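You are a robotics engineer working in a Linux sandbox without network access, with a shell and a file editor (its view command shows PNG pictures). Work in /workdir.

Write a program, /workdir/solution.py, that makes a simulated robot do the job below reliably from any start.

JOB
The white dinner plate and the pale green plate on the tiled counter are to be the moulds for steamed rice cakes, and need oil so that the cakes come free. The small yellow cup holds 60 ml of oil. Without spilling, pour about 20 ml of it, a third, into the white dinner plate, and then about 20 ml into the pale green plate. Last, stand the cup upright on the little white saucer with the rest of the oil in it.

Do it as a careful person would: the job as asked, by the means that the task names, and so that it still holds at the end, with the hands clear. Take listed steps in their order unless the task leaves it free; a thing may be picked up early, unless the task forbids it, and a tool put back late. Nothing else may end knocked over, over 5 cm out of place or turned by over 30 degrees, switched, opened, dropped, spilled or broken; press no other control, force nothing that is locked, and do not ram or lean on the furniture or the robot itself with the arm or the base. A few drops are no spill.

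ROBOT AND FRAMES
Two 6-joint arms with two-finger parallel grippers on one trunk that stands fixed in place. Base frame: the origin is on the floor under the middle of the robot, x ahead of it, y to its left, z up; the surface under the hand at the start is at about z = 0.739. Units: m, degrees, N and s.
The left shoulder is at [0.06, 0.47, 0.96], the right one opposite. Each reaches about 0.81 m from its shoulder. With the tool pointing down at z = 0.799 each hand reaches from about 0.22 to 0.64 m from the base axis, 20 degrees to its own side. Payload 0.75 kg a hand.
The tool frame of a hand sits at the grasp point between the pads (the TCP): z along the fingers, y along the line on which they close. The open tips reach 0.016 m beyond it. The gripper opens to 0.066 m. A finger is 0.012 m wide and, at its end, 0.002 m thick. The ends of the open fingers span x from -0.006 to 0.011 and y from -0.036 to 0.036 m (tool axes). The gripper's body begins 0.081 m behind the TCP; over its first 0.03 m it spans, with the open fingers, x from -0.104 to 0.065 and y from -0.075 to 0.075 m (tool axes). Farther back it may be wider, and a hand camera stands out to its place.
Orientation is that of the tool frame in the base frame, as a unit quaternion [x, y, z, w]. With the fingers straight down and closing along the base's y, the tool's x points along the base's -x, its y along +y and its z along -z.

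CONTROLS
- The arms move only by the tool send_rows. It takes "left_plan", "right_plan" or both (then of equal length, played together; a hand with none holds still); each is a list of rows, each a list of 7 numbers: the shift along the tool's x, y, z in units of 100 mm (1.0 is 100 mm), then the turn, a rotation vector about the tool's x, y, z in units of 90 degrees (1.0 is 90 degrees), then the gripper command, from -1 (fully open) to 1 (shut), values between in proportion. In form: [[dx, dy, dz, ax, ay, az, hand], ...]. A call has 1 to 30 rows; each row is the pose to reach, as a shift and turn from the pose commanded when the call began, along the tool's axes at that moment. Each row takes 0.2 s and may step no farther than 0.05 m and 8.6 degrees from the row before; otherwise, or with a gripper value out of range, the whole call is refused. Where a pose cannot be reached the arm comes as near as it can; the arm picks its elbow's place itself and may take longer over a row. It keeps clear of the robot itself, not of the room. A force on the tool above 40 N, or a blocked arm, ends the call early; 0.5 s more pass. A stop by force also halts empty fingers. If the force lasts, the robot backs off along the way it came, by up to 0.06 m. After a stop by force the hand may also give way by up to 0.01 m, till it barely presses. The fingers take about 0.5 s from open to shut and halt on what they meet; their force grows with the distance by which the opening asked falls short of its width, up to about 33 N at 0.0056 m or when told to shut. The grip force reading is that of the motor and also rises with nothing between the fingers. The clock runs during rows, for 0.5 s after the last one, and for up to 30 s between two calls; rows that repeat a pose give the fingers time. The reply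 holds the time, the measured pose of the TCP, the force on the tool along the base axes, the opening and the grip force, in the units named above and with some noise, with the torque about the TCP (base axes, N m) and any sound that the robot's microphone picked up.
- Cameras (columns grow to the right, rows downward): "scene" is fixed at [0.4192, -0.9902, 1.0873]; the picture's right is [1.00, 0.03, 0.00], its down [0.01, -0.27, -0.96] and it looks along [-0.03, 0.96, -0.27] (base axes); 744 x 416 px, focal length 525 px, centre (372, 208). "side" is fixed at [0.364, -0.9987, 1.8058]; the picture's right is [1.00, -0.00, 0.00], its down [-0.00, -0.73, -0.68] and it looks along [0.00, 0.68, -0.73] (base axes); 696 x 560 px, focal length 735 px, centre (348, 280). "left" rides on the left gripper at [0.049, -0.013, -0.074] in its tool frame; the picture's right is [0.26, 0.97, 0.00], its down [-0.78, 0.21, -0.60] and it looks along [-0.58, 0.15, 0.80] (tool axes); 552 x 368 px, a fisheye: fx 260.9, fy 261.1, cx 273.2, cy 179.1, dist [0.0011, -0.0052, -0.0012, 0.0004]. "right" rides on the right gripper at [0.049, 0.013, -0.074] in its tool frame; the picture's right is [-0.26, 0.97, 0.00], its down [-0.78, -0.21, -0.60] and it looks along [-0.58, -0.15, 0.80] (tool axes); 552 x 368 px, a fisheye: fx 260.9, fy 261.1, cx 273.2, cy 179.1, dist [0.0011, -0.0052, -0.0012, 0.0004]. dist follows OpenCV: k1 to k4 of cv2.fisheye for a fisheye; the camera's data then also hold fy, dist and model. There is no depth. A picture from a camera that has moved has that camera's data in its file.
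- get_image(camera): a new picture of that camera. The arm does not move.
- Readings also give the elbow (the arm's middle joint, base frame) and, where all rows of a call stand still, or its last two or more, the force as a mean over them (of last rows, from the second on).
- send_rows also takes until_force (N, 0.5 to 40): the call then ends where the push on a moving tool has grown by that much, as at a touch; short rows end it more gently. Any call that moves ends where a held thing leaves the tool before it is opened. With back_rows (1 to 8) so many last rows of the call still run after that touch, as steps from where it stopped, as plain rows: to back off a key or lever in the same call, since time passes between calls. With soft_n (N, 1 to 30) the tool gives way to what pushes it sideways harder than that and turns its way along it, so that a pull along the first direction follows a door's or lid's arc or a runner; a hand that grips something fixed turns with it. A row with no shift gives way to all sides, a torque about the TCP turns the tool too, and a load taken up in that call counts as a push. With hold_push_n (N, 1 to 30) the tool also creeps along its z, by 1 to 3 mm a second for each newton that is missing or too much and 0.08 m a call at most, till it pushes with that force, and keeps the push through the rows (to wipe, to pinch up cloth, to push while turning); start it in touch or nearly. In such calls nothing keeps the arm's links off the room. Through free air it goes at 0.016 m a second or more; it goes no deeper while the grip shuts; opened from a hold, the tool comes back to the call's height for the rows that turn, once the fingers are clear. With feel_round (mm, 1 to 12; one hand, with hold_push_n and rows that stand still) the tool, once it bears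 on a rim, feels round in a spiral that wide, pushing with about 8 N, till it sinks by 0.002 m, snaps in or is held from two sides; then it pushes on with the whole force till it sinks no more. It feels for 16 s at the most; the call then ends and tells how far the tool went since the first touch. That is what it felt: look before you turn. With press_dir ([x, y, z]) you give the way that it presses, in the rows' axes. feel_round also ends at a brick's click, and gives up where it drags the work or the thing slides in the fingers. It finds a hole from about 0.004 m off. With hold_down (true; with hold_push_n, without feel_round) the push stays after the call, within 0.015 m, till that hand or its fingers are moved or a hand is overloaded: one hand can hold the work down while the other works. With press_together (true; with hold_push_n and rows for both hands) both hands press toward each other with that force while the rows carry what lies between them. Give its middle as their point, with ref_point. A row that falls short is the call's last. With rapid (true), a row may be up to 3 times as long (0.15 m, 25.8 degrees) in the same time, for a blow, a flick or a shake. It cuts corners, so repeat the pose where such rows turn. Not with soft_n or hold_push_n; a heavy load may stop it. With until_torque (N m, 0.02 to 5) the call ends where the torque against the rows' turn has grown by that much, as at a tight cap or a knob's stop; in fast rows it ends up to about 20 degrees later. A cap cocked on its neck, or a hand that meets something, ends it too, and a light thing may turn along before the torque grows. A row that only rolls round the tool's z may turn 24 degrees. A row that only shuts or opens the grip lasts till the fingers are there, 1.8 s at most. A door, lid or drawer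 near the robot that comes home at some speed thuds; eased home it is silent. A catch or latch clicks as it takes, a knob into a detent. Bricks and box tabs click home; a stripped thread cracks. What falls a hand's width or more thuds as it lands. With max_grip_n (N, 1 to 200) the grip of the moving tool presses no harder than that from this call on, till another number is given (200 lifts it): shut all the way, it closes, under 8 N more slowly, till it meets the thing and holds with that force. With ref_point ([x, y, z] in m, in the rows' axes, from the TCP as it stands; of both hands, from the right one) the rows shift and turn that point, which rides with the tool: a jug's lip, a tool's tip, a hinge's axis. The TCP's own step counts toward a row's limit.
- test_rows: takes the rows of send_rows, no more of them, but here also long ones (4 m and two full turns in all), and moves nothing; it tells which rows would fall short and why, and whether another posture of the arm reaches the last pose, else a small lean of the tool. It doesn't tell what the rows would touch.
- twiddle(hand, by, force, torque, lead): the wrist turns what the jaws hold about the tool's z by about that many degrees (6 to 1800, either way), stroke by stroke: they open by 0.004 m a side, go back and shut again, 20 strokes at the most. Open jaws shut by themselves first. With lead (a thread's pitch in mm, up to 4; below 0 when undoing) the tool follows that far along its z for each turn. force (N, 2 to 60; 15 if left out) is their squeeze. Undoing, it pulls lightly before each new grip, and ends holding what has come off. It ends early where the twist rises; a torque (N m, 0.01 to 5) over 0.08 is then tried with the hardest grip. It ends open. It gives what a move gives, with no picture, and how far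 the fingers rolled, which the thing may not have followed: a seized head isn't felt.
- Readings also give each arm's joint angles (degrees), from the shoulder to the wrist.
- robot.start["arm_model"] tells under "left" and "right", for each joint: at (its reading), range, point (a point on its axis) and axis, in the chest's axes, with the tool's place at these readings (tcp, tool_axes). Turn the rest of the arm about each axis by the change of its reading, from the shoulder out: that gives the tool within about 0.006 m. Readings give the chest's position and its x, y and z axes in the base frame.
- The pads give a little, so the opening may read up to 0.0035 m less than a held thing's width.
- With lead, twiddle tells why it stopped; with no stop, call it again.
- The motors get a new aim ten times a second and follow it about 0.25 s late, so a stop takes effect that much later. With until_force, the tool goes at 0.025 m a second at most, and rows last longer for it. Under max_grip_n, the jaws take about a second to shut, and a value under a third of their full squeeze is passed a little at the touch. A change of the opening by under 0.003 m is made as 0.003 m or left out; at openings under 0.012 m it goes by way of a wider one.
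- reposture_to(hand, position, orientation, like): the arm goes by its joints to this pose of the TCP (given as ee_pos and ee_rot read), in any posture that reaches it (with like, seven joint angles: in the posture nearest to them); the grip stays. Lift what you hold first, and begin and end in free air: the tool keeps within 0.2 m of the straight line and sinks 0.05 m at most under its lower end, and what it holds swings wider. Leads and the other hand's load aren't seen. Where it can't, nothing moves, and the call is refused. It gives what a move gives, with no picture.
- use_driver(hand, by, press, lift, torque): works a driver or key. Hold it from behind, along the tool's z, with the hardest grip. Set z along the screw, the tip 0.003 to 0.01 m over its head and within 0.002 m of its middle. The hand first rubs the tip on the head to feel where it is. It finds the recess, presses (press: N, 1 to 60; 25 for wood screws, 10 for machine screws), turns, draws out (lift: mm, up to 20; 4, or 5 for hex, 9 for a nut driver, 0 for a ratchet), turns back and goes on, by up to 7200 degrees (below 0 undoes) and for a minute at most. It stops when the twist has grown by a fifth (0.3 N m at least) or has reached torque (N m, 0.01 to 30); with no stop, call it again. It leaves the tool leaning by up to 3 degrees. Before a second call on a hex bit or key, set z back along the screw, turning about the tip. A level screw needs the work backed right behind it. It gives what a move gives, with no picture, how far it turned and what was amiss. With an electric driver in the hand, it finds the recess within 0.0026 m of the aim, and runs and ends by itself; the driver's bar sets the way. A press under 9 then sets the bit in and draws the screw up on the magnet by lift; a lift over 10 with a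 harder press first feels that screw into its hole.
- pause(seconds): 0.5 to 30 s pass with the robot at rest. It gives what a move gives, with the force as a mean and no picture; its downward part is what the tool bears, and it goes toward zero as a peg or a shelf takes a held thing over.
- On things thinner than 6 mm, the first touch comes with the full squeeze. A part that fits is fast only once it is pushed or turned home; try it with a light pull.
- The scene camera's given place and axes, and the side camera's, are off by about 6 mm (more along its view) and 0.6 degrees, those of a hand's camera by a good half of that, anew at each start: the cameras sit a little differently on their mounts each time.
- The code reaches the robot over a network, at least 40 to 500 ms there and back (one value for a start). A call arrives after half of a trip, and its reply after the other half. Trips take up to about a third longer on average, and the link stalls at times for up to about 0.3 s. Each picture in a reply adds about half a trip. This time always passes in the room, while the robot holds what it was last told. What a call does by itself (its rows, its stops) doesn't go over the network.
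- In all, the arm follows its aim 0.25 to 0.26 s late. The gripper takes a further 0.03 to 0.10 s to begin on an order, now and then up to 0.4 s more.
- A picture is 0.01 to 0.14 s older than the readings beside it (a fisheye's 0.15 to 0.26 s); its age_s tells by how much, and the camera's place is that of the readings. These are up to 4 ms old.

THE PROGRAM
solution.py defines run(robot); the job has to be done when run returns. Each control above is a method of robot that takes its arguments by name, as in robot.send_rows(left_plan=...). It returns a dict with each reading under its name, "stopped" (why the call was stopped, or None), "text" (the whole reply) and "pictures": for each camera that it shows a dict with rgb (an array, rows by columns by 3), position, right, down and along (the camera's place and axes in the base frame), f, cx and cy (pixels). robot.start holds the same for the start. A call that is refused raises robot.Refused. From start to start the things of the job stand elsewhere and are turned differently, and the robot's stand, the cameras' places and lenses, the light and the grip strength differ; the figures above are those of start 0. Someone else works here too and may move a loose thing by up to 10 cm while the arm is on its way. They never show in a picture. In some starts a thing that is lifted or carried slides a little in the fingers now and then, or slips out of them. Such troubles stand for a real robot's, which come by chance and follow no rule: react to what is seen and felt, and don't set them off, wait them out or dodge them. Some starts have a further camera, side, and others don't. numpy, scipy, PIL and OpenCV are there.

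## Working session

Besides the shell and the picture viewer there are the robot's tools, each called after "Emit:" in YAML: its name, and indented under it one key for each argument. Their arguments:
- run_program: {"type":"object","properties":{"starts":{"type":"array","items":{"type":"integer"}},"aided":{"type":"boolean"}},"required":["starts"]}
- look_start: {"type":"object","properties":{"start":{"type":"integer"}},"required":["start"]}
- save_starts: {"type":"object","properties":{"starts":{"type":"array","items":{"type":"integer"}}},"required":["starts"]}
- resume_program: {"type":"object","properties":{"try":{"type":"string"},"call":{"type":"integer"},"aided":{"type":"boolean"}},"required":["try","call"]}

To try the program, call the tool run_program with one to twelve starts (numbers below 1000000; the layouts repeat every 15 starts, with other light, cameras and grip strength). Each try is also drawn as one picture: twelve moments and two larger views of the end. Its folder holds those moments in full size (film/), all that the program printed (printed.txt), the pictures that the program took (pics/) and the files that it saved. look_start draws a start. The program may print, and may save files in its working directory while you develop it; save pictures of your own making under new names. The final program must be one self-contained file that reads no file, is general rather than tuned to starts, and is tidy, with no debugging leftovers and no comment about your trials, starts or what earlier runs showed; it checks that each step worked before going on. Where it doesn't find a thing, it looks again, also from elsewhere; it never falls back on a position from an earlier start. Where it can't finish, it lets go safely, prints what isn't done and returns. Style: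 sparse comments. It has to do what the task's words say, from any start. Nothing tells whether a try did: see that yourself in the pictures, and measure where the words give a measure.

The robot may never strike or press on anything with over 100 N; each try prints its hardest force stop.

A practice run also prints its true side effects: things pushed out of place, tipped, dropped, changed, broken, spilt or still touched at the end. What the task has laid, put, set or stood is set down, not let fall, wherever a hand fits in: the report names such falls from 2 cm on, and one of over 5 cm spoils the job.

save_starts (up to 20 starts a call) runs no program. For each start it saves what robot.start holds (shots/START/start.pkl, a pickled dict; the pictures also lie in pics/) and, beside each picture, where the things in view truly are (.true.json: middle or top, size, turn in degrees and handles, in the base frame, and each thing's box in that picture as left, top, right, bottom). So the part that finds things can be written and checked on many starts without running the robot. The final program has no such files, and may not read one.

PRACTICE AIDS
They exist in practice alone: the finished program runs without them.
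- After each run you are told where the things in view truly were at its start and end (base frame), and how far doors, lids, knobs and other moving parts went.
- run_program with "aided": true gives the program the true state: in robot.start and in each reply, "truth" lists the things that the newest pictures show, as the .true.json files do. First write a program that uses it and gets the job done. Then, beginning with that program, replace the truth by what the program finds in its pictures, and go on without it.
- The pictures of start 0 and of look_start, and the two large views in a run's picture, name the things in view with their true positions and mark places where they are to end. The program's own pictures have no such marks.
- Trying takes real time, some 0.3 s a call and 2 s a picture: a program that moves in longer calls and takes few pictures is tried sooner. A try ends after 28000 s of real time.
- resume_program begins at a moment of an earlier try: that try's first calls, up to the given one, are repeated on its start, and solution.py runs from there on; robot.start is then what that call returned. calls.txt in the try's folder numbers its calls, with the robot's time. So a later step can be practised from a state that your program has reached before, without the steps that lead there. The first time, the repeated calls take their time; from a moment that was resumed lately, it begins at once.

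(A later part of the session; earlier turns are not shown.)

```bash
cd /workdir; cat src/i_job.py
```

```text
FACINGS = np.arange(-180, 180, 10) * DEG
LEANS = np.array([-25, -18, -12, -6, 0, 4, 8, 12, 16, 20, 24, 28, 32, 36, 40, 45]) * DEG
OFFSETS = np.concatenate([np.arange(-40, 41, 10), np.arange(140, 221, 10)]) * DEG
# Places of the right hand from which to look: position, bearing of the view, lean. The first is its rest.
LOOKOUTS = [((0.30, -0.38, 1.00), 55, 15), ((0.38, -0.14, 1.00), 0, 15), ((0.45, -0.28, 1.00), 85, 5),
            ((0.32, -0.22, 0.98), -15, 5), ((0.30, -0.08, 0.98), 30, 0)]


def lean_of(hold):
    return np.arctan2(-hold[1][0], -hold[1][2])


def grasp_cost(lean, offsets, goal):
    """How ill a grasp suits its use; offsets are those of the handle from the tool's x."""
    behind = np.cos(offsets) < 0
    askew = np.abs(wrap(offsets + np.pi * behind))
    if goal in PLATES:
        barred = behind | (askew > 52 * DEG) | (not -14 * DEG < lean < 16 * DEG)
        return np.where(barred, np.inf, 0.3 * (askew / (40 * DEG)) ** 2 + 0.3 * ((lean - 3 * DEG) / (10 * DEG)) ** 2)
    under_hand = (behind == (lean < 0)) & (abs(lean) > 14 * DEG)
    return np.where(under_hand, 0.6, 0.25) * (askew / (40 * DEG)) ** 4 + 0.5 * (lean / (30 * DEG)) ** 2


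class Job:
    def __init__(self, robot):
        self.robot = robot
        self.chart = Chart()
        self.arms = [Arm(robot, side, self.chart.errors(side)) for side in ("right", "left")]
        self.unchecked_mounts = set(self.arms)
        self.overviews = []
        self.handle = None
        self.oil = self.share = None
        self.poured = dict.fromkeys(PLATES, 0.0)
        self.tilt_error = dict.fromkeys(self.arms, 0.0)

    def holder(self):
        return next((arm for arm in self.arms if arm.hold is not None), None)

    def look(self, arm, picture=None):
        view = arm.look(picture)
        self.chart.drift(arm.side)
        if arm in self.unchecked_mounts and arm.grip < 0 and self.chart.enter_fingertips(view):
            self.unchecked_mounts.remove(arm)
        return view

    def regions(self, name, near):
        """Where to seek a thing: first at its last place, then farther off."""
        everywhere = np.array([0.5, 0.0, self.chart.heights[name]]), (0.24, 0.5)
        if name not in self.chart.known:
            return [everywhere]
        return [(self.chart.place(name), (half, half)) for half in (near, 0.14)]

    def sight_dish(self, view, name):
        for number, (centre, half) in enumerate(self.regions(name, 0.025)):
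            expected = number == 0 and name in self.chart.known
            fits = [fit_dish(view, name, middle) for middle in dish_candidates(view, name, centre, half, 3)]
            fits = [dish for dish in fits if dish and is_dish(dish, name, expected)]
            for dish in sorted(fits, key=lambda dish: -dish["seen"] * dish["fits"] ** 2):
                middle = self.chart.enter_point(view, name, dish["middle"], 0.012 / dish["seen"] ** 2)
                if middle is not None:
                    return middle
        return None

    def sight_cup(self, view):
        """Find the cup where it stands, and its handle."""
        def fits():
            if "cup" in self.chart.known and np.linalg.norm(self.chart.place("cup") - view.position) < 0.25:
                yield track_cup(view, (self.chart.place("cup"), UP), 0.024)
            for centre, half in self.regions("cup", 0.03):
                for middle in cup_candidates(view, centre, half, 2):
                    yield fit_cup(view, (middle, UP))

        for cup in fits():
            if not is_cup(cup) or angle_between(cup["axis"], UP) > 15 * DEG:
                continue
            votes, outward = handle_votes(view, cup)
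            middle, axis = (cup["middle"] - view.position) @ view.axes, cup["axis"] @ view.axes
            distance = np.linalg.norm(middle)
            if self.chart.enter_point(view, "cup", cup["middle"], 0.008 + 0.06 * distance) is None:
                continue
            if distance < 0.25 and self.chart.heights["cup"] < COUNTER + CUP_HEIGHT + 0.001:
                self.chart.enter_up(view, view.axes @ axis, 2 * DEG)
            if self.handle is not None:
                votes = votes + np.maximum(outward @ heading(self.handle), 0) ** 30
            if votes.max() > 2 or distance < 0.25:
                self.handle = bearing(outward[votes.argmax()])
            return view.position + view.axes @ middle
        return None

    def sight(self, view, name):
        return self.sight_cup(view) if name == "cup" else self.sight_dish(view, name)

    def overview(self, arm, names, picture=None):
        """Take a picture and give those of the things that it shows."""
        view = self.look(arm, picture)
        self.overviews.append(view)
        return {name for name in names if self.sight(view, name) is not None}

    def go_to_lookout(self, arm, number):
        position, towards, lean = LOOKOUTS[number]
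        mirror = 1 if arm.side == "right" else -1
        place = np.array(position) * (1, mirror, 1)
        arm.move(stance(hold_at(lean * DEG), place, mirror * towards * DEG + np.pi))
        arm.parked = number == 0

    def park(self, arm):
        if not arm.parked and arm.hold is None:
            self.go_to_lookout(arm, 0)

    def make_room(self, arm):
        self.park(self.arms[arm is self.arms[0]])

    def search(self, names):
        """Look from one place after another, with the free hands, till these things are seen."""
        missing = set(names)
        free = [arm for arm in self.arms if arm.hold is None]
        if self.holder():
            self.stand_aside(self.holder())
        for number in range(len(LOOKOUTS)):
            for arm in free:
                self.make_room(arm)
                self.go_to_lookout(arm, number)
                missing -= self.overview(arm, missing)
                if not missing:
                    return
            self.chart.known -= missing
        raise Unfinished(f"the {' and the '.join(sorted(missing))} could not be found")

    def stand_aside(self, arm):
        """Carry the cup to the arm's own side of the counter."""
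        place = arm.linkage.shoulder * (1, 0.6, 0) + (0.36, 0, COUNTER + CUP_HEIGHT + 2 * CARRY)
        strain = arm.strain(*stance(arm.hold, place, FACINGS)) - 0.1 * np.cos(FACINGS - arm.facing())
        arm.move(stance(arm.hold, place, FACINGS[strain.argmin()]))

    def survey(self):
        for arm in self.arms:
            self.overview(arm, THINGS, self.robot.start["pictures"].get(arm.side))
        for arm in self.arms:
            self.park(arm)
        for arm in self.arms:
            self.overview(arm, THINGS)
        if len(self.chart.known) < len(THINGS):
            self.search(set(THINGS) - self.chart.known)

    def spots(self):
        """Places on the bare counter where the cup may stand, and how near each is to trouble."""
        for view in self.overviews:
            view.arm.aim(view)
        front = min(counter_front(view) for view in self.overviews)
        x, y = np.meshgrid(np.arange(0.3, 0.505, 0.015), np.arange(-0.18, 0.185, 0.015))
        places = np.column_stack([x.ravel(), y.ravel(), np.full(x.size, COUNTER + CUP_HEIGHT)])
        room = np.minimum(self.clearance(places) - 0.045, places[:, 0] - min(front, 0.42) - 0.045)
        return places[room > 0], np.clip(1 - room[room > 0] / 0.025, 0, 1) ** 2

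    def clearance(self, points):
        return np.min([np.linalg.norm((points - self.chart.place(name))[..., :2], axis=-1) - radius
                       for name, (radius, _) in DISHES.items()], 0)

    def seat(self):
        """Where the rim of the cup will be on the saucer."""
        return flat(self.chart.place("saucer")) + (COUNTER + SAUCER_FLOOR + CUP_HEIGHT) * UP

    def goal_costs(self, arm, hold, goal):
        """For each facing, the cost of using this hold at a dish."""
        if goal == "saucer":
            return arm.effort(hold, self.seat(), FACINGS)
        plate = self.chart.place(goal)
        strain = np.max([arm.strain(*pouring(hold, plate, FACINGS, tilt * DEG)) for tilt in range(0, 70, 8)], 0)
        # The hand comes down low beside the plate; the front and middle of the counter have room for it.
        hand = plate - 0.15 * heading(FACINGS)
        return strain + np.sum(np.clip((np.abs(hand[:, :2]) - (0.41, abs(plate[1]))) / (0.06, 0.12), 0, None) ** 2, 1)

    def grasp_costs(self, arm, places, handles, goal, onward):
        """Costs by lean, place and offset of taking the cup there; onward(hold) is the cost of what follows."""
        costs = np.full((len(LEANS), len(places), len(OFFSETS)), np.inf)
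        for row, lean in zip(costs, LEANS):
            cost = grasp_cost(lean, OFFSETS, goal)
            if np.isfinite(cost.min()):
                cost = cost + onward(hold_at(lean))
            if np.isfinite(cost.min()):
                row[:] = cost + arm.effort(hold_at(lean), places[:, None], handles[:, None] - OFFSETS)
        return costs

    def direct_costs(self, arm, places, handles, goal):
        return self.grasp_costs(arm, places, handles, goal, lambda hold: self.goal_costs(arm, hold, goal).min())

    def gap(self, places):
        """How far places are from the farther shoulder."""
        return np.max([np.linalg.norm((places - arm.linkage.shoulder)[:, :2], axis=1) for arm in self.arms], 0)

    def plan_grasp(self, goal):
        """The arm, hold and facing for the cup: one that serves the goal, or else one to bring it nearer."""
        place = self.chart.place("cup")[None]
        handle = np.array([np.pi if self.handle is None else self.handle])
        spots, risk = self.spots()
        between = spots[np.argsort(self.gap(spots) + 0.02 * risk)[:12], None]
        costs = np.array([[self.direct_costs(arm, place, handle, goal),
                           2.5 + self.grasp_costs(arm, place, handle, None,
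                                                  lambda hold: arm.effort(hold, between, FACINGS).min(initial=np.inf))]
                          for arm in self.arms])
        if not np.isfinite(costs.min()):
            raise Unfinished("the cup is out of reach")
        number, _, lean, _, offset = np.unravel_index(costs.argmin(), costs.shape)
        return self.arms[number], hold_at(LEANS[lean]), handle[0] - OFFSETS[offset]

    def plan_spot(self, arm, goal):
        """Where and how to set the cup down so that a hand can take it again for the goal."""
        spots, risk = self.spots()
        handles = FACINGS + arm.offset
        crowded = self.clearance(spots[:, None] + 0.058 * heading(handles)) < 0.02
        costs = np.where(crowded, np.inf, arm.effort(arm.hold, spots[:, None], FACINGS) + risk[:, None])
        costs += 0.05 * (1 - np.cos(FACINGS - arm.facing()))
        spot, facing = np.nonzero(np.isfinite(costs))
        if len(spot) == 0:
            raise Unfinished("there is no room on the counter for the cup")
        onward = 10 + 50 * self.gap(spots[spot])
        for taker in self.arms if goal else ():
            onward = np.minimum(onward, self.direct_costs(taker, spots[spot], handles[facing], goal).min((0, 2)))
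        best = np.argmin(costs[spot, facing] + onward)
        return spots[spot[best]], FACINGS[facing[best]]

    def take(self, goal):
        """Get the cup into a hand that can bring it to this dish, by way of the counter where need be."""
        for _ in range(8):
            if not any(np.isfinite(self.goal_costs(arm, hold_at(lean), goal).min() + grasp_cost(lean, 0.0, goal))
                       for arm in self.arms for lean in LEANS):
                raise Unfinished(f"the {goal} is out of reach")
            arm = self.holder()
            if arm is None:
                self.pick_up(goal)
            elif np.isfinite(self.goal_costs(arm, arm.hold, goal).min() + grasp_cost(lean_of(arm.hold), arm.offset, goal)):
                return arm
            else:
                self.put_aside(arm, goal)
        raise Unfinished(f"no hand could take the cup for the {goal}")

    def pick_up(self, goal):
        for _ in range(6):
            arm, hold, facing = self.plan_grasp(goal)
            place = planned = self.chart.place("cup")
            offset = None if self.handle is None else self.handle - facing
            self.make_room(arm)
            for height in (0.10, 0.05):
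                arm.move(backed_off(stance(hold, place, facing), height))
                place = self.sight_cup(self.look(arm))
                if (place is None or offset is None or np.linalg.norm(place - planned) > 0.03
                        or abs(wrap(self.handle - facing - offset)) > 11 * DEG
                        or not np.isfinite(arm.effort(hold, place, facing))):
                    break
            else:
                return self.close_on(arm, hold, place, facing)
            if height < 0.10:
                arm.move(backed_off(arm.pose(), 0.05))
            if place is None:
                self.search(["cup"])
        raise Upset("the cup would not stay in sight")

    def close_on(self, arm, hold, place, facing):
        arm.settle(stance(hold, place, facing), 0.0025, 0.06)
        position, axes = arm.pose()
        seen = self.cup_in_hand(self.look(arm), ((place - position) @ axes, UP @ axes))
        if seen is not None and np.any(np.abs(seen[0] - hold[0]) > (0.006, 0.007, 0.009)):
            raise Upset("the cup is not between the fingers")
        arm.set_grip(1, max_grip_n=3)
        arm.set_grip(1, max_grip_n=30)
        if not 0.044 < arm.width < 0.054:
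            raise Upset("the fingers missed the cup")
        middle = (place - position) @ axes if seen is None else seen[0]
        arm.hold, arm.offset = (middle * (1, 0, 1), UP @ arm.pose()[1]), wrap(self.handle - facing)
        arm.move(stance(arm.hold, place + CARRY * UP, facing), 0.07)
        self.watch(arm)

    def cup_in_hand(self, view, hold):
        """The cup's pose in the tool frame, sought near a guess."""
        position, axes = view.tool
        cup = track_cup(view, (position + axes @ hold[0], axes @ hold[1]), 0.012)
        return ((cup["middle"] - position) @ axes, cup["axis"] @ axes) if is_cup(cup) else None

    def watch(self, arm):
        """Take a picture, and see how the cup now sits in the fingers."""
        view = self.look(arm)
        seen = self.cup_in_hand(view, arm.hold)
        if seen is not None:
            slid = np.linalg.norm(seen[0] - arm.hold[0]) > 0.003 or angle_between(seen[1], arm.hold[1]) > 4 * DEG
            share = 1.0 if slid else 0.4
            arm.hold = tuple(old + share * (new - old) for old, new in zip(arm.hold, seen))
            arm.hold = arm.hold[0], unit(arm.hold[1])
        return view

    def put_aside(self, arm, goal):
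        self.make_room(arm)
        self.overview(self.arms[arm is self.arms[0]], DISHES)
        for _ in range(3):
            place, facing = self.plan_spot(arm, goal)
            arm.move(stance(arm.hold, place + CARRY * UP, facing))
            view = self.watch(arm)
            for name in DISHES:
                self.sight_dish(view, name)
            if self.clearance(place) > 0.036:
                return self.set_down(arm, place, facing)
        raise Upset("the dishes leave no room for the cup")

    def set_down(self, arm, place, facing):
        """Lower the cup till it bears, let go and draw back."""
        arm.settle(stance(arm.hold, place + 0.008 * UP, facing), 0.003, 0.05)
        for depth in np.arange(0.006, 0.03, 0.005):
            goal = stance(arm.hold, place - depth * UP, facing)
            arm.move(goal, 0.02, learn=False)
            if arm.pose()[0][2] - goal[0][2] > 0.0045:
                break
        else:
            raise Upset("the cup met nothing to stand on")
        arm.relax()
        position, axes = arm.pose()
        self.chart.put("cup", position + axes @ arm.hold[0])
        self.chart.heights["cup"] = place[2]
        self.handle = facing + arm.offset
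        self.let_go(arm)

    def let_go(self, arm):
        arm.hold = None
        arm.set_grip(-1)
        position, axes = arm.pose()
        if position[2] < COUNTER + 0.12:
            arm.move(backed_off((position, axes), 0.085), 0.1)

    def gauge(self, arm):
        """The oil in the held cup, in millilitres, or None."""
        readings = []
        for _ in range(4):
            view = self.watch(arm)
            position, axes = view.tool
            level = oil_level(view, {"middle": position + axes @ arm.hold[0], "axis": axes @ arm.hold[1]})
            if level is not None:
                self.chart.enter_up(view, level["up"], 2 * DEG)
                readings.append(oil_under(level["depth"]))
            if len(readings) > 1 and abs(readings[-1] - readings[-2]) < 1.5:
                return np.mean(readings[-2:])
        return np.median(readings) if readings else None

    def come_over(self, dish):
        """Bring the cup over a dish that is seen to be there; gives the arm, its facing and the dish's middle."""
        for _ in range(5):
            arm = self.take(dish)
            self.make_room(arm)
            costs = self.goal_costs(arm, arm.hold, dish) + 0.05 * (1 - np.cos(FACINGS - arm.facing()))
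            facing, planned = FACINGS[costs.argmin()], self.chart.place(dish)
            arm.move(pouring(arm.hold, planned, facing, 0.0) if dish in PLATES
                     else stance(arm.hold, self.seat() + CARRY * UP, facing))
            middle = self.sight_dish(self.watch(arm), dish)
            if middle is None:
                self.search([dish])
            elif np.linalg.norm(flat(middle - planned)) < 0.02:
                return arm, facing, middle
        raise Upset(f"the {dish} would not stay in sight")

    def tip(self, arm, plate, facing, tilt):
        """Tip the cup over a plate, let the oil run, and set it upright again."""
        onset = min(tilt_leaving(self.oil) - 3 * DEG, tilt - 3 * DEG)
        times = np.cumsum([0, onset / (20 * DEG), (tilt - onset) / (10 * DEG)])
        tilts = np.interp(ramp(times[-1], 0.5) * times[-1], times, (0, onset, tilt))
        arm.follow([pouring(arm.hold, plate, facing, angle) for angle in tilts])
        arm.wait(3.0)
        arm.follow([pouring(arm.hold, plate, facing, tilt * (1 - share)) for share in ramp(tilt / (28 * DEG), 0.5)])
        arm.wait(1.0)

    def pour(self, plate):
        for _ in range(5):
            arm, facing, _ = self.come_over(plate)
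            if self.oil is None:
                self.oil = self.gauge(arm) or 60.0
                self.share = (20 + self.oil / 3) / 2
            owed = self.share - self.poured[plate]
            aim = self.oil - owed + (0.3 if self.poured[plate] else 2.0)
            self.tip(arm, self.chart.place(plate), facing, tilt_leaving(aim) + self.tilt_error[arm])
            left = self.gauge(arm) or aim
            self.tilt_error[arm] += np.clip(tilt_leaving(aim) - tilt_leaving(left), -6 * DEG, 6 * DEG)
            self.poured[plate] += self.oil - left
            self.oil = left
            if self.poured[plate] > self.share - 1.8:
                return
        raise Unfinished(f"too little oil ran into the {plate}")

    def stand_on_saucer(self):
        arm, facing, middle = self.come_over("saucer")
        self.set_down(arm, flat(middle) + self.seat()[2] * UP, facing)
        place = self.sight_cup(self.look(arm))
        if place is None or np.linalg.norm(flat(place - middle)) > 0.015:
            raise Upset("the cup does not stand on the saucer")

    def regain(self):
        """After a mishap, bring the hands to where a step can begin."""
        for arm in self.arms:
            if arm.hold is not None:
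                position, axes = arm.pose()
                place = position + axes @ arm.hold[0]
                arm.move(stance(arm.hold, flat(place) + max(place[2], COUNTER + CUP_HEIGHT + CARRY) * UP, arm.facing()))
            elif not arm.parked:
                self.let_go(arm)

    def persist(self, step, *arguments):
        for attempt in range(5):
            try:
                if attempt:
                    self.regain()
                return step(*arguments)
            except Upset as upset:
                trouble = upset
        raise Unfinished(str(trouble))

    def withdraw(self):
        """Leave the cup standing and take both hands away."""
        if self.holder():
            self.regain()
            self.put_aside(self.holder(), None)
        for arm in self.arms:
            self.park(arm)


def run(robot):
    job = Job(robot)
    steps = [("finding the things", job.survey), ("oil in the dinner plate", job.pour, "dinner plate"),
             ("oil in the green plate", job.pour, "green plate"), ("the cup on the saucer", job.stand_on_saucer)]
    try:
        while steps:
            job.persist(*steps[0][1:])
            steps.pop(0)
    except (Unfinished, robot.Refused) as trouble:
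        print(f"Not done: {', '.join(step[0] for step in steps)}. Reason: {trouble}.")
    try:
        job.persist(job.withdraw)
    except (Unfinished, robot.Refused) as trouble:
        print(f"The hands could not be taken clear: {trouble}.")
```

```bash
cd /workdir; cat devlog.py rl.py fake.py truth.py ed.py dev.py build.sh; ls; ls runs; ls runs/007 | head -30; nproc
```

```text
# ---- development logging ----
import pickle, time as _time, traceback as _tb, sys as _sys
_LOG, _OUT, _S = [], [], {"truth": {}, "n": 0, "calls": 0, "t": 0, "pic": {}}
_TN = {'dinner plate': 'dinner plate', 'green plate': 'cake plate', 'saucer': 'dipping saucer', 'cup': 'small cup'}
def _r(a, k=1000, d=1): return str(np.round(np.asarray(a, float) * k, d).tolist()).replace(',', '')
def _say(*a): _OUT.append(f"{_S['calls']:3d} {_S['t']:6.1f} " + ' '.join(str(x) for x in a))
def _true(name):
    t = _S["truth"].get(_TN[name])
    if t is None: return None
    return np.array([*t['centre'][:2], t['centre'][2] + 0.0275 if name == 'cup' else COUNTER + DISHES[name][1]])
class _Robot:
    def __init__(s, r):
        s.r = r; s.start = r.start; s.Refused = r.Refused; s.note(r.start)
    def note(s, r):
        for t in r.get('truth', []): _S["truth"][t['name']] = t
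        _S['t'] = r.get('t', _S['t'])
    def __getattr__(s, name):
        def call(**kw):
            t = _time.time(); r = getattr(s.r, name)(**kw); _S['calls'] += 1; s.note(r)
            if name == 'get_image': _S['n'] += 1
            _LOG.append(dict(kind='call', name=name, call=_S['calls'], kw=kw, real=_time.time() - t,
                             reply={k: v for k, v in r.items() if k not in ('pictures', 'text')}))
            odd = {k: v for k, v in r.items() if v is not None and not k.startswith(('left_', 'right_', 'chest', 'truth', 'text', 'pictures', 'taken', 'left joints', 'right joints')) and k != 't'}
            if odd: _say('!!', name, str(odd)[:400])
            return r
        return call
def _wrap(cls, name, after=None, before=None):
    f = getattr(cls, name) if cls else globals()[name]
    def g(*a, **k):
        if before: before(*a, **k)
        try: r = f(*a, **k)
        except (Upset, Unfinished) as e:
            if not getattr(e, 'told', 0): e.told = 1; _say('EXC', name, repr(e))
            raise
        if after: after(r, *a, **k)
        return r
    setattr(cls, name, g) if cls else globals().__setitem__(name, g)
def _follow(r, arm, poses, learn=True):
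    p, R = arm.pose(); g = arm.within_reach(*poses[-1])
    _say(f'  move {arm.side} n={len(poses)} to', _r(g[0], d=0), 'err', _r(p - g[0]), _r(rotvec_of(R @ g[1].T), 1 / DEG), 'q', _r(arm.q, 1 / DEG, 0), 'lead', _r(arm.command - arm.q, 1 / DEG), 'w', arm.width)
    _LOG.append(dict(kind='move', call=_S['calls'], side=arm.side, path=np.array([arm.joints(*arm.within_reach(*x)) for x in poses]), q=arm.q.copy(), command=arm.command.copy(), loaded=arm.hold is not None, learn=learn))
_wrap(Arm, 'follow', _follow)
def _look(view, arm, picture=None):
    view.n = 0 if picture else _S['n']
    t = _S['truth'].get('small cup')
    _say(f'pic {view.n} {arm.side}', _sys._getframe(3).f_code.co_name, t and (t['centre'], t['yaw'], t.get('tilt')))
    _LOG.append(dict(kind='look', n=view.n, call=_S['calls'], side=arm.side, q=view.q, errors=arm.errors.copy(), mount=arm.mount, gain=arm.gain, hold=arm.hold, truth=dict(_S['truth']),
                     places={n: _S['job'].chart.place(n) for n in _S['job'].chart.known} if 'job' in _S else {}))
_wrap(Arm, 'look', _look)
def _point(r, chart, view, name, point, doubt):
    t = _true(name)
    _say(f'    {name} seen', _r(point, d=0), 'REJECTED' if r is None else _r(r, d=0), '' if t is None else f'raw err {_r(point - t, d=0)} err {_r((point if r is None else r) - t, d=0)} map {_r((chart.place(name) - t)[:2], d=0)}', f'doubt {doubt:.3f}', 'dq', _r(view.arm.errors[:6], 1 / DEG))
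def _before_point(chart, view, name, point, doubt):
    _LOG.append(dict(kind='point', n=view.n, side=view.arm.side, q=view.q, name=name, local=(point - view.position) @ view.axes, doubt=doubt, true=_true(name), loaded=view.arm.hold is not None))
_wrap(Chart, 'enter_point', _point, _before_point)
_wrap(Chart, 'enter_up', lambda r, chart, view, up, doubt: _say('    up', _r(up[:2], 1 / DEG), r, 'dq', _r(view.arm.errors[:6], 1 / DEG)),
      lambda chart, view, up, doubt: _LOG.append(dict(kind='up', n=view.n, side=view.arm.side, q=view.q, local=up @ view.axes, loaded=view.arm.hold is not None)))
_wrap(Chart, 'enter_fingertips', lambda r, chart, view: _say('    tips', r, _r(view.arm.errors[6:9])))
_wrap(Chart, 'put', lambda r, chart, name, place: _say('    put', name, _r(place, d=0)))
_wrap(Job, 'cup_in_hand', lambda r, job, view, hold: _say('    in hand', r and (_r(r[0]), _r(r[1][:2], 1 / DEG)), 'guess', _r(hold[0]), _r(hold[1][:2], 1 / DEG)))
_wrap(None, 'oil_level', lambda r, view, cup: _say('    level', r and (f"{r['depth'] * 1e3:.1f}", f"{oil_under(r['depth']):.1f} ml", int(r['support']))))
_wrap(Job, 'sight_cup', lambda r, job, view: _say('    cup', r is not None, 'handle', job.handle is not None and round(wrap(job.handle) / DEG)))
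_wrap(Job, 'plan_grasp', lambda r, job, goal: _say('PLAN grasp', goal, r[0].side, 'lean', round(lean_of(r[1]) / DEG), 'facing', round(wrap(r[2]) / DEG), 'handle', job.handle is not None and round(wrap(job.handle) / DEG)))
_wrap(Job, 'plan_spot', lambda r, job, arm, goal: _say('PLAN spot', goal, _r(r[0], d=0), round(r[1] / DEG), 'front', _r(min(counter_front(v) for v in job.overviews), d=0)))
_wrap(Job, 'tip', None, lambda job, arm, plate, facing, tilt: _say('TIP', arm.side, f'facing {facing / DEG:.0f} tilt {tilt / DEG:.1f} oil {job.oil:.1f} err {job.tilt_error[arm] / DEG:.1f}'))
_wrap(Job, 'pour', lambda r, job, plate: _say('POURED', job.poured, job.oil))
_wrap(Job, 'search', None, lambda job, names: _say('SEARCH', names))
_wrap(Job, 'set_down', None, lambda job, arm, place, facing: _say('SET DOWN', _r(place, d=0)))
_wrap(Job, 'close_on', None, lambda job, arm, hold, place, facing: _say('CLOSE ON', _r(place, d=0)))
_wrap(Job, 'come_over'); _wrap(Job, 'persist'); _wrap(Job, 'take')
_wrap(Job, '__init__', lambda r, job, robot: _S.__setitem__('job', job))
_run = run
def run(robot):
    t = _time.time()
    try: _run(_Robot(robot))
    except Exception: _say(_tb.format_exc()); print(_tb.format_exc()[-600:])
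    finally:
        _say('END', f'real {_time.time() - t:.0f}')
        job = _S['job']
        print('poured', {k: round(float(v), 1) for k, v in job.poured.items()}, 'left', job.oil and round(float(job.oil), 1), f"t {_S['t']} real {_time.time() - t:.0f}", [l[11:90] for l in _OUT if 'EXC' in l or 'SEARCH' in l or '!!' in l][:5])
        open('trace.txt', 'w').write('\n'.join(_OUT) + '\n'); pickle.dump(_LOG, open('log.pkl', 'wb'))
from dev import *
from PIL import Image
class Run:
    def __init__(s,name):
        s.dir=glob.glob(f'runs/{name}*')[0]; s.log=pickle.load(open(s.dir+'/log.pkl','rb'))
        s.start=int(s.dir.split('start')[1])
        s.files=sorted(f for f in glob.glob(s.dir+'/pics/*.png') if not f.split('/')[-1].startswith('000_'))
        s.looks=[e for e in s.log if e['kind']=='look']
        s.K={h:Linkage(start(0)['arm_model'][h],np.array([0,0,.96])) for h in('left','right')}
    def entry(s,n,side=None): return next(e for e in s.looks if e['n']==n and side in(None,e['side']))
    def picture(s,e):
        f=f"{s.dir}/pics/000_{e['side']}.png" if e['n']==0 else s.files[e['n']-1]
        p=json.load(open(f[:-4]+'.json')); p['rgb']=np.array(Image.open(f).convert('RGB')); return p
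    def view(s,e,errors=None):
        if not isinstance(e,dict): e=s.entry(e)
        a=Arm.__new__(Arm); a.side=e['side']; a.errors=(e['errors'] if errors is None else errors).copy(); a.linkage=s.K[a.side]; a.mount=e['mount']; a.gain=e['gain']; a.hold=e['hold']
        v=a.look(s.picture(e)); v.e=e; v.n=e['n']; return v
def true_place(e,name):
    t=e['truth'].get({**TN,'cup':'small cup'}[name])
    return None if t is None else np.array([*t['centre'][:2],t['centre'][2]+.0275 if name=='cup' else COUNTER+DISHES[name][1]])
if __name__=='__main__':
    import sys
    r=Run(sys.argv[1]); idx=eval(sys.argv[2]); cols=int(sys.argv[3]); sc=float(sys.argv[4])
    E=[e for n in idx for e in r.looks if e['n']==n]
    ims=[np.ascontiguousarray(r.picture(e)['rgb'][:,:,::-1]) for e in E]
    if len(sys.argv)>5: c=eval(sys.argv[5]); ims=[i[c[1]:c[3],c[0]:c[2]] for i in ims]
    mont(ims,cols,'v/m.png',sc,[f"{e['n']} {e['side']}" for e in E])
"""Kinematic dry run of the planner: perception replaced by the truth."""
import sys,io,contextlib,os
from dev import *
import dev
G=vars(dev)
class Fake:
    class Refused(Exception): pass
    def __init__(s,i,jitter=None):
        s.start=start(i); th=things(i); s.t=0; s.rows=0; s.calls=0
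        s.pos={n:np.array([*th[m]['centre'][:2],0.]) for n,m in {**TN,'cup':'small cup'}.items()}
        s.handle=th['small cup']['yaw']*DEG; s.front=0.35 if i==6 else 0.30
        if jitter is not None: jitter(s)
        s.K={h:Linkage(s.start['arm_model'][h],np.array([0,0,.96])) for h in('left','right')}
        s.P={h:(np.array(s.start[h+'_ee_pos']),Rotation.from_quat(s.start[h+'_ee_rot']).as_matrix()) for h in s.K}
        s.w={h:.066 for h in s.K}; s.minbend=99; s.maxjump=0; s.viol=[]
    def reply(s):
        r={'stopped':None}
        for h,(p,R) in s.P.items():
            p=p.copy(); arm=[a for a in s.job.arms if a.side==h][0]
            if arm.hold is not None: p[2]+=max(0.794-(p+R@arm.hold[0])[2],0)
            r.update({h+'_ee_pos':p,h+'_ee_rot':Rotation.from_matrix(R).as_quat(),h+'_grip_width':s.w[h]})
        return r
    def pause(s,seconds): s.t+=seconds; return s.reply()
    def send_rows(s,**kw):
        s.calls+=1
        for h in s.K:
            rows=kw.get(h+'_plan')
            if not rows: continue
            assert len(rows)<=30
            p0,R0=s.P[h]
            for r in rows:
                p,R=p0+R0@np.array(r[:3])/10,R0@turn(np.array(r[3:6])*np.pi/2)
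                assert np.linalg.norm(p-s.P[h][0])<=.05 and np.linalg.norm(rotvec_of(R.T@s.P[h][1]))<=8.6*DEG
                q=s.K[h].joints(p,R)/DEG; s.minbend=min(s.minbend,q[4]); s.maxjump=max(s.maxjump,np.abs(q-s.K[h].joints(*s.P[h])/DEG).max())
                if q[1]<9 or q[2]<3 or q[2]>166 or abs(q[3])>174 or abs(q[5])>174 or q[4]>126: s.viol.append(np.round(q))
                s.P[h]=p,R; s.w[h]=.066 if r[6]<0 else .049
            s.t+=.5+.2*len(rows); s.rows+=len(rows)
        return s.reply()
def dry(i,jitter=None):
    R=Fake(i,jitter); out=[]
    class J(Job):
        def __init__(s,robot):
            super().__init__(robot); R.job=s; s.true_oil=60.
            for a in s.arms: a.lag*=0
        def look(s,arm,picture=None):
            class V: pass
            v=V(); v.arm=arm; v.q=arm.q; arm.aim(v); return v
        def sight_dish(s,view,name): s.chart.put(name,R.pos[name]); return s.chart.place(name)
        def sight_cup(s,view):
            if 'cup' not in s.chart.known: s.chart.put('cup',R.pos['cup']); s.handle=R.handle
            return s.chart.place('cup')
        def cup_in_hand(s,view,hold): return hold
        def gauge(s,arm): return s.true_oil
        def tip(s,arm,plate,facing,tilt):
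            super().tip(arm,plate,facing,tilt); s.true_oil-=20; out.append(f'pour({arm.side[0]} f{facing/DEG:.0f} c{s.goal_costs(arm,arm.hold,PLATES[int(s.true_oil<30)]).min():.1f})')
        def close_on(s,arm,hold,place,facing):
            out.append(f'grasp({arm.side[0]} l{lean_of(hold)/DEG:.0f} o{wrap(s.handle-facing)/DEG:.0f} c{arm.effort(hold,place,facing):.1f})'); super().close_on(arm,hold,place,facing)
        def set_down(s,arm,place,facing):
            out.append(f'set({place[0]:.3f},{place[1]:.3f} c{arm.effort(arm.hold,place,facing):.1f})'); super().set_down(arm,place,facing)
    G['counter_front']=lambda v:R.front
    old=G['Job']; G['Job']=J; f=io.StringIO(); t=time.time()
    try:
        with contextlib.redirect_stdout(f): run(R)
    finally: G['Job']=old
    return R,f"{' '.join(out)} | rows {R.rows} calls {R.calls} bend {R.minbend:.0f} jump {R.maxjump:.0f} cpu {time.time()-t:.1f} {R.viol[:1] or ''} {f.getvalue().strip()}"
if __name__=='__main__':
    for i in range(15): print(i,dry(i)[1])
import json, pickle, numpy as np
def things(i):
    th={}
    for c in ('scene','right','left','side'):
        try:
            for t in json.load(open(f'shots/{i}/pics/000_{c}.true.json'))['things']: th[t['name']]=t
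        except FileNotFoundError: pass
    return th
def start(i): return pickle.load(open(f'shots/{i}/start.pkl','rb'))
def sub(f,a,b):
    f='/workdir/src/'+f if '/' not in f else f
    s=open(f).read(); assert s.count(a)==1,(f,s.count(a),a); open(f,'w').write(s.replace(a,b,1))
import glob,pickle,json,time
for f in sorted(glob.glob('src/[a-z]_*.py')): exec(compile(open(f).read(),f,'exec'))
from truth import things,start
from mont import mont
TN={'dinner plate':'dinner plate','green plate':'cake plate','saucer':'dipping saucer'}
def load(run): return pickle.load(open(glob.glob(f'runs/{run}*/log.pkl')[0],'rb'))
def bgr(v): return np.clip(v.rgb,0,255).astype(np.uint8)[:,:,::-1].copy()
def dots(im,uv,col,sc=1,off=(0,0)):
    for p in uv:
        p=(np.asarray(p)-off+0.5)*sc-0.5
        if np.all(np.abs(p)<5000): cv2.circle(im,(int(p[0]*16),int(p[1]*16)),10,col,-1,cv2.LINE_AA,4)
np.set_printoptions(precision=3,suppress=True,linewidth=170)
#!/bin/bash
# build.sh [final | extra files...]
cd /workdir
if [ "$1" = final ]; then cat src/*.py > solution.py; else cat src/*.py "$@" devlog.py > solution.py; fi
python3 -m py_compile solution.py && wc -l solution.py
__pycache__
base.py
build.sh
cam.py
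dev.py
devlog.py
ed.py
exp1.py
exp2.py
exp3.py
fake.py
mont.py
obs.pkl
pics
poses.pkl
rl.py
runs
shots
showlog.py
solution.py
src
start0
t1.py
t10.py
t11.py
t12.py
t13.py
t14.py
t2.py
t3.py
t4.py
t5.py
t6.py
t7.py
t8.py
t9.py
truth.py
v
002_start0
003_start0
004_start0
005_start1
005_start12
005_start8
006_start2
007_start1
2ls: cannot access 'runs/007': No such file or directory
```

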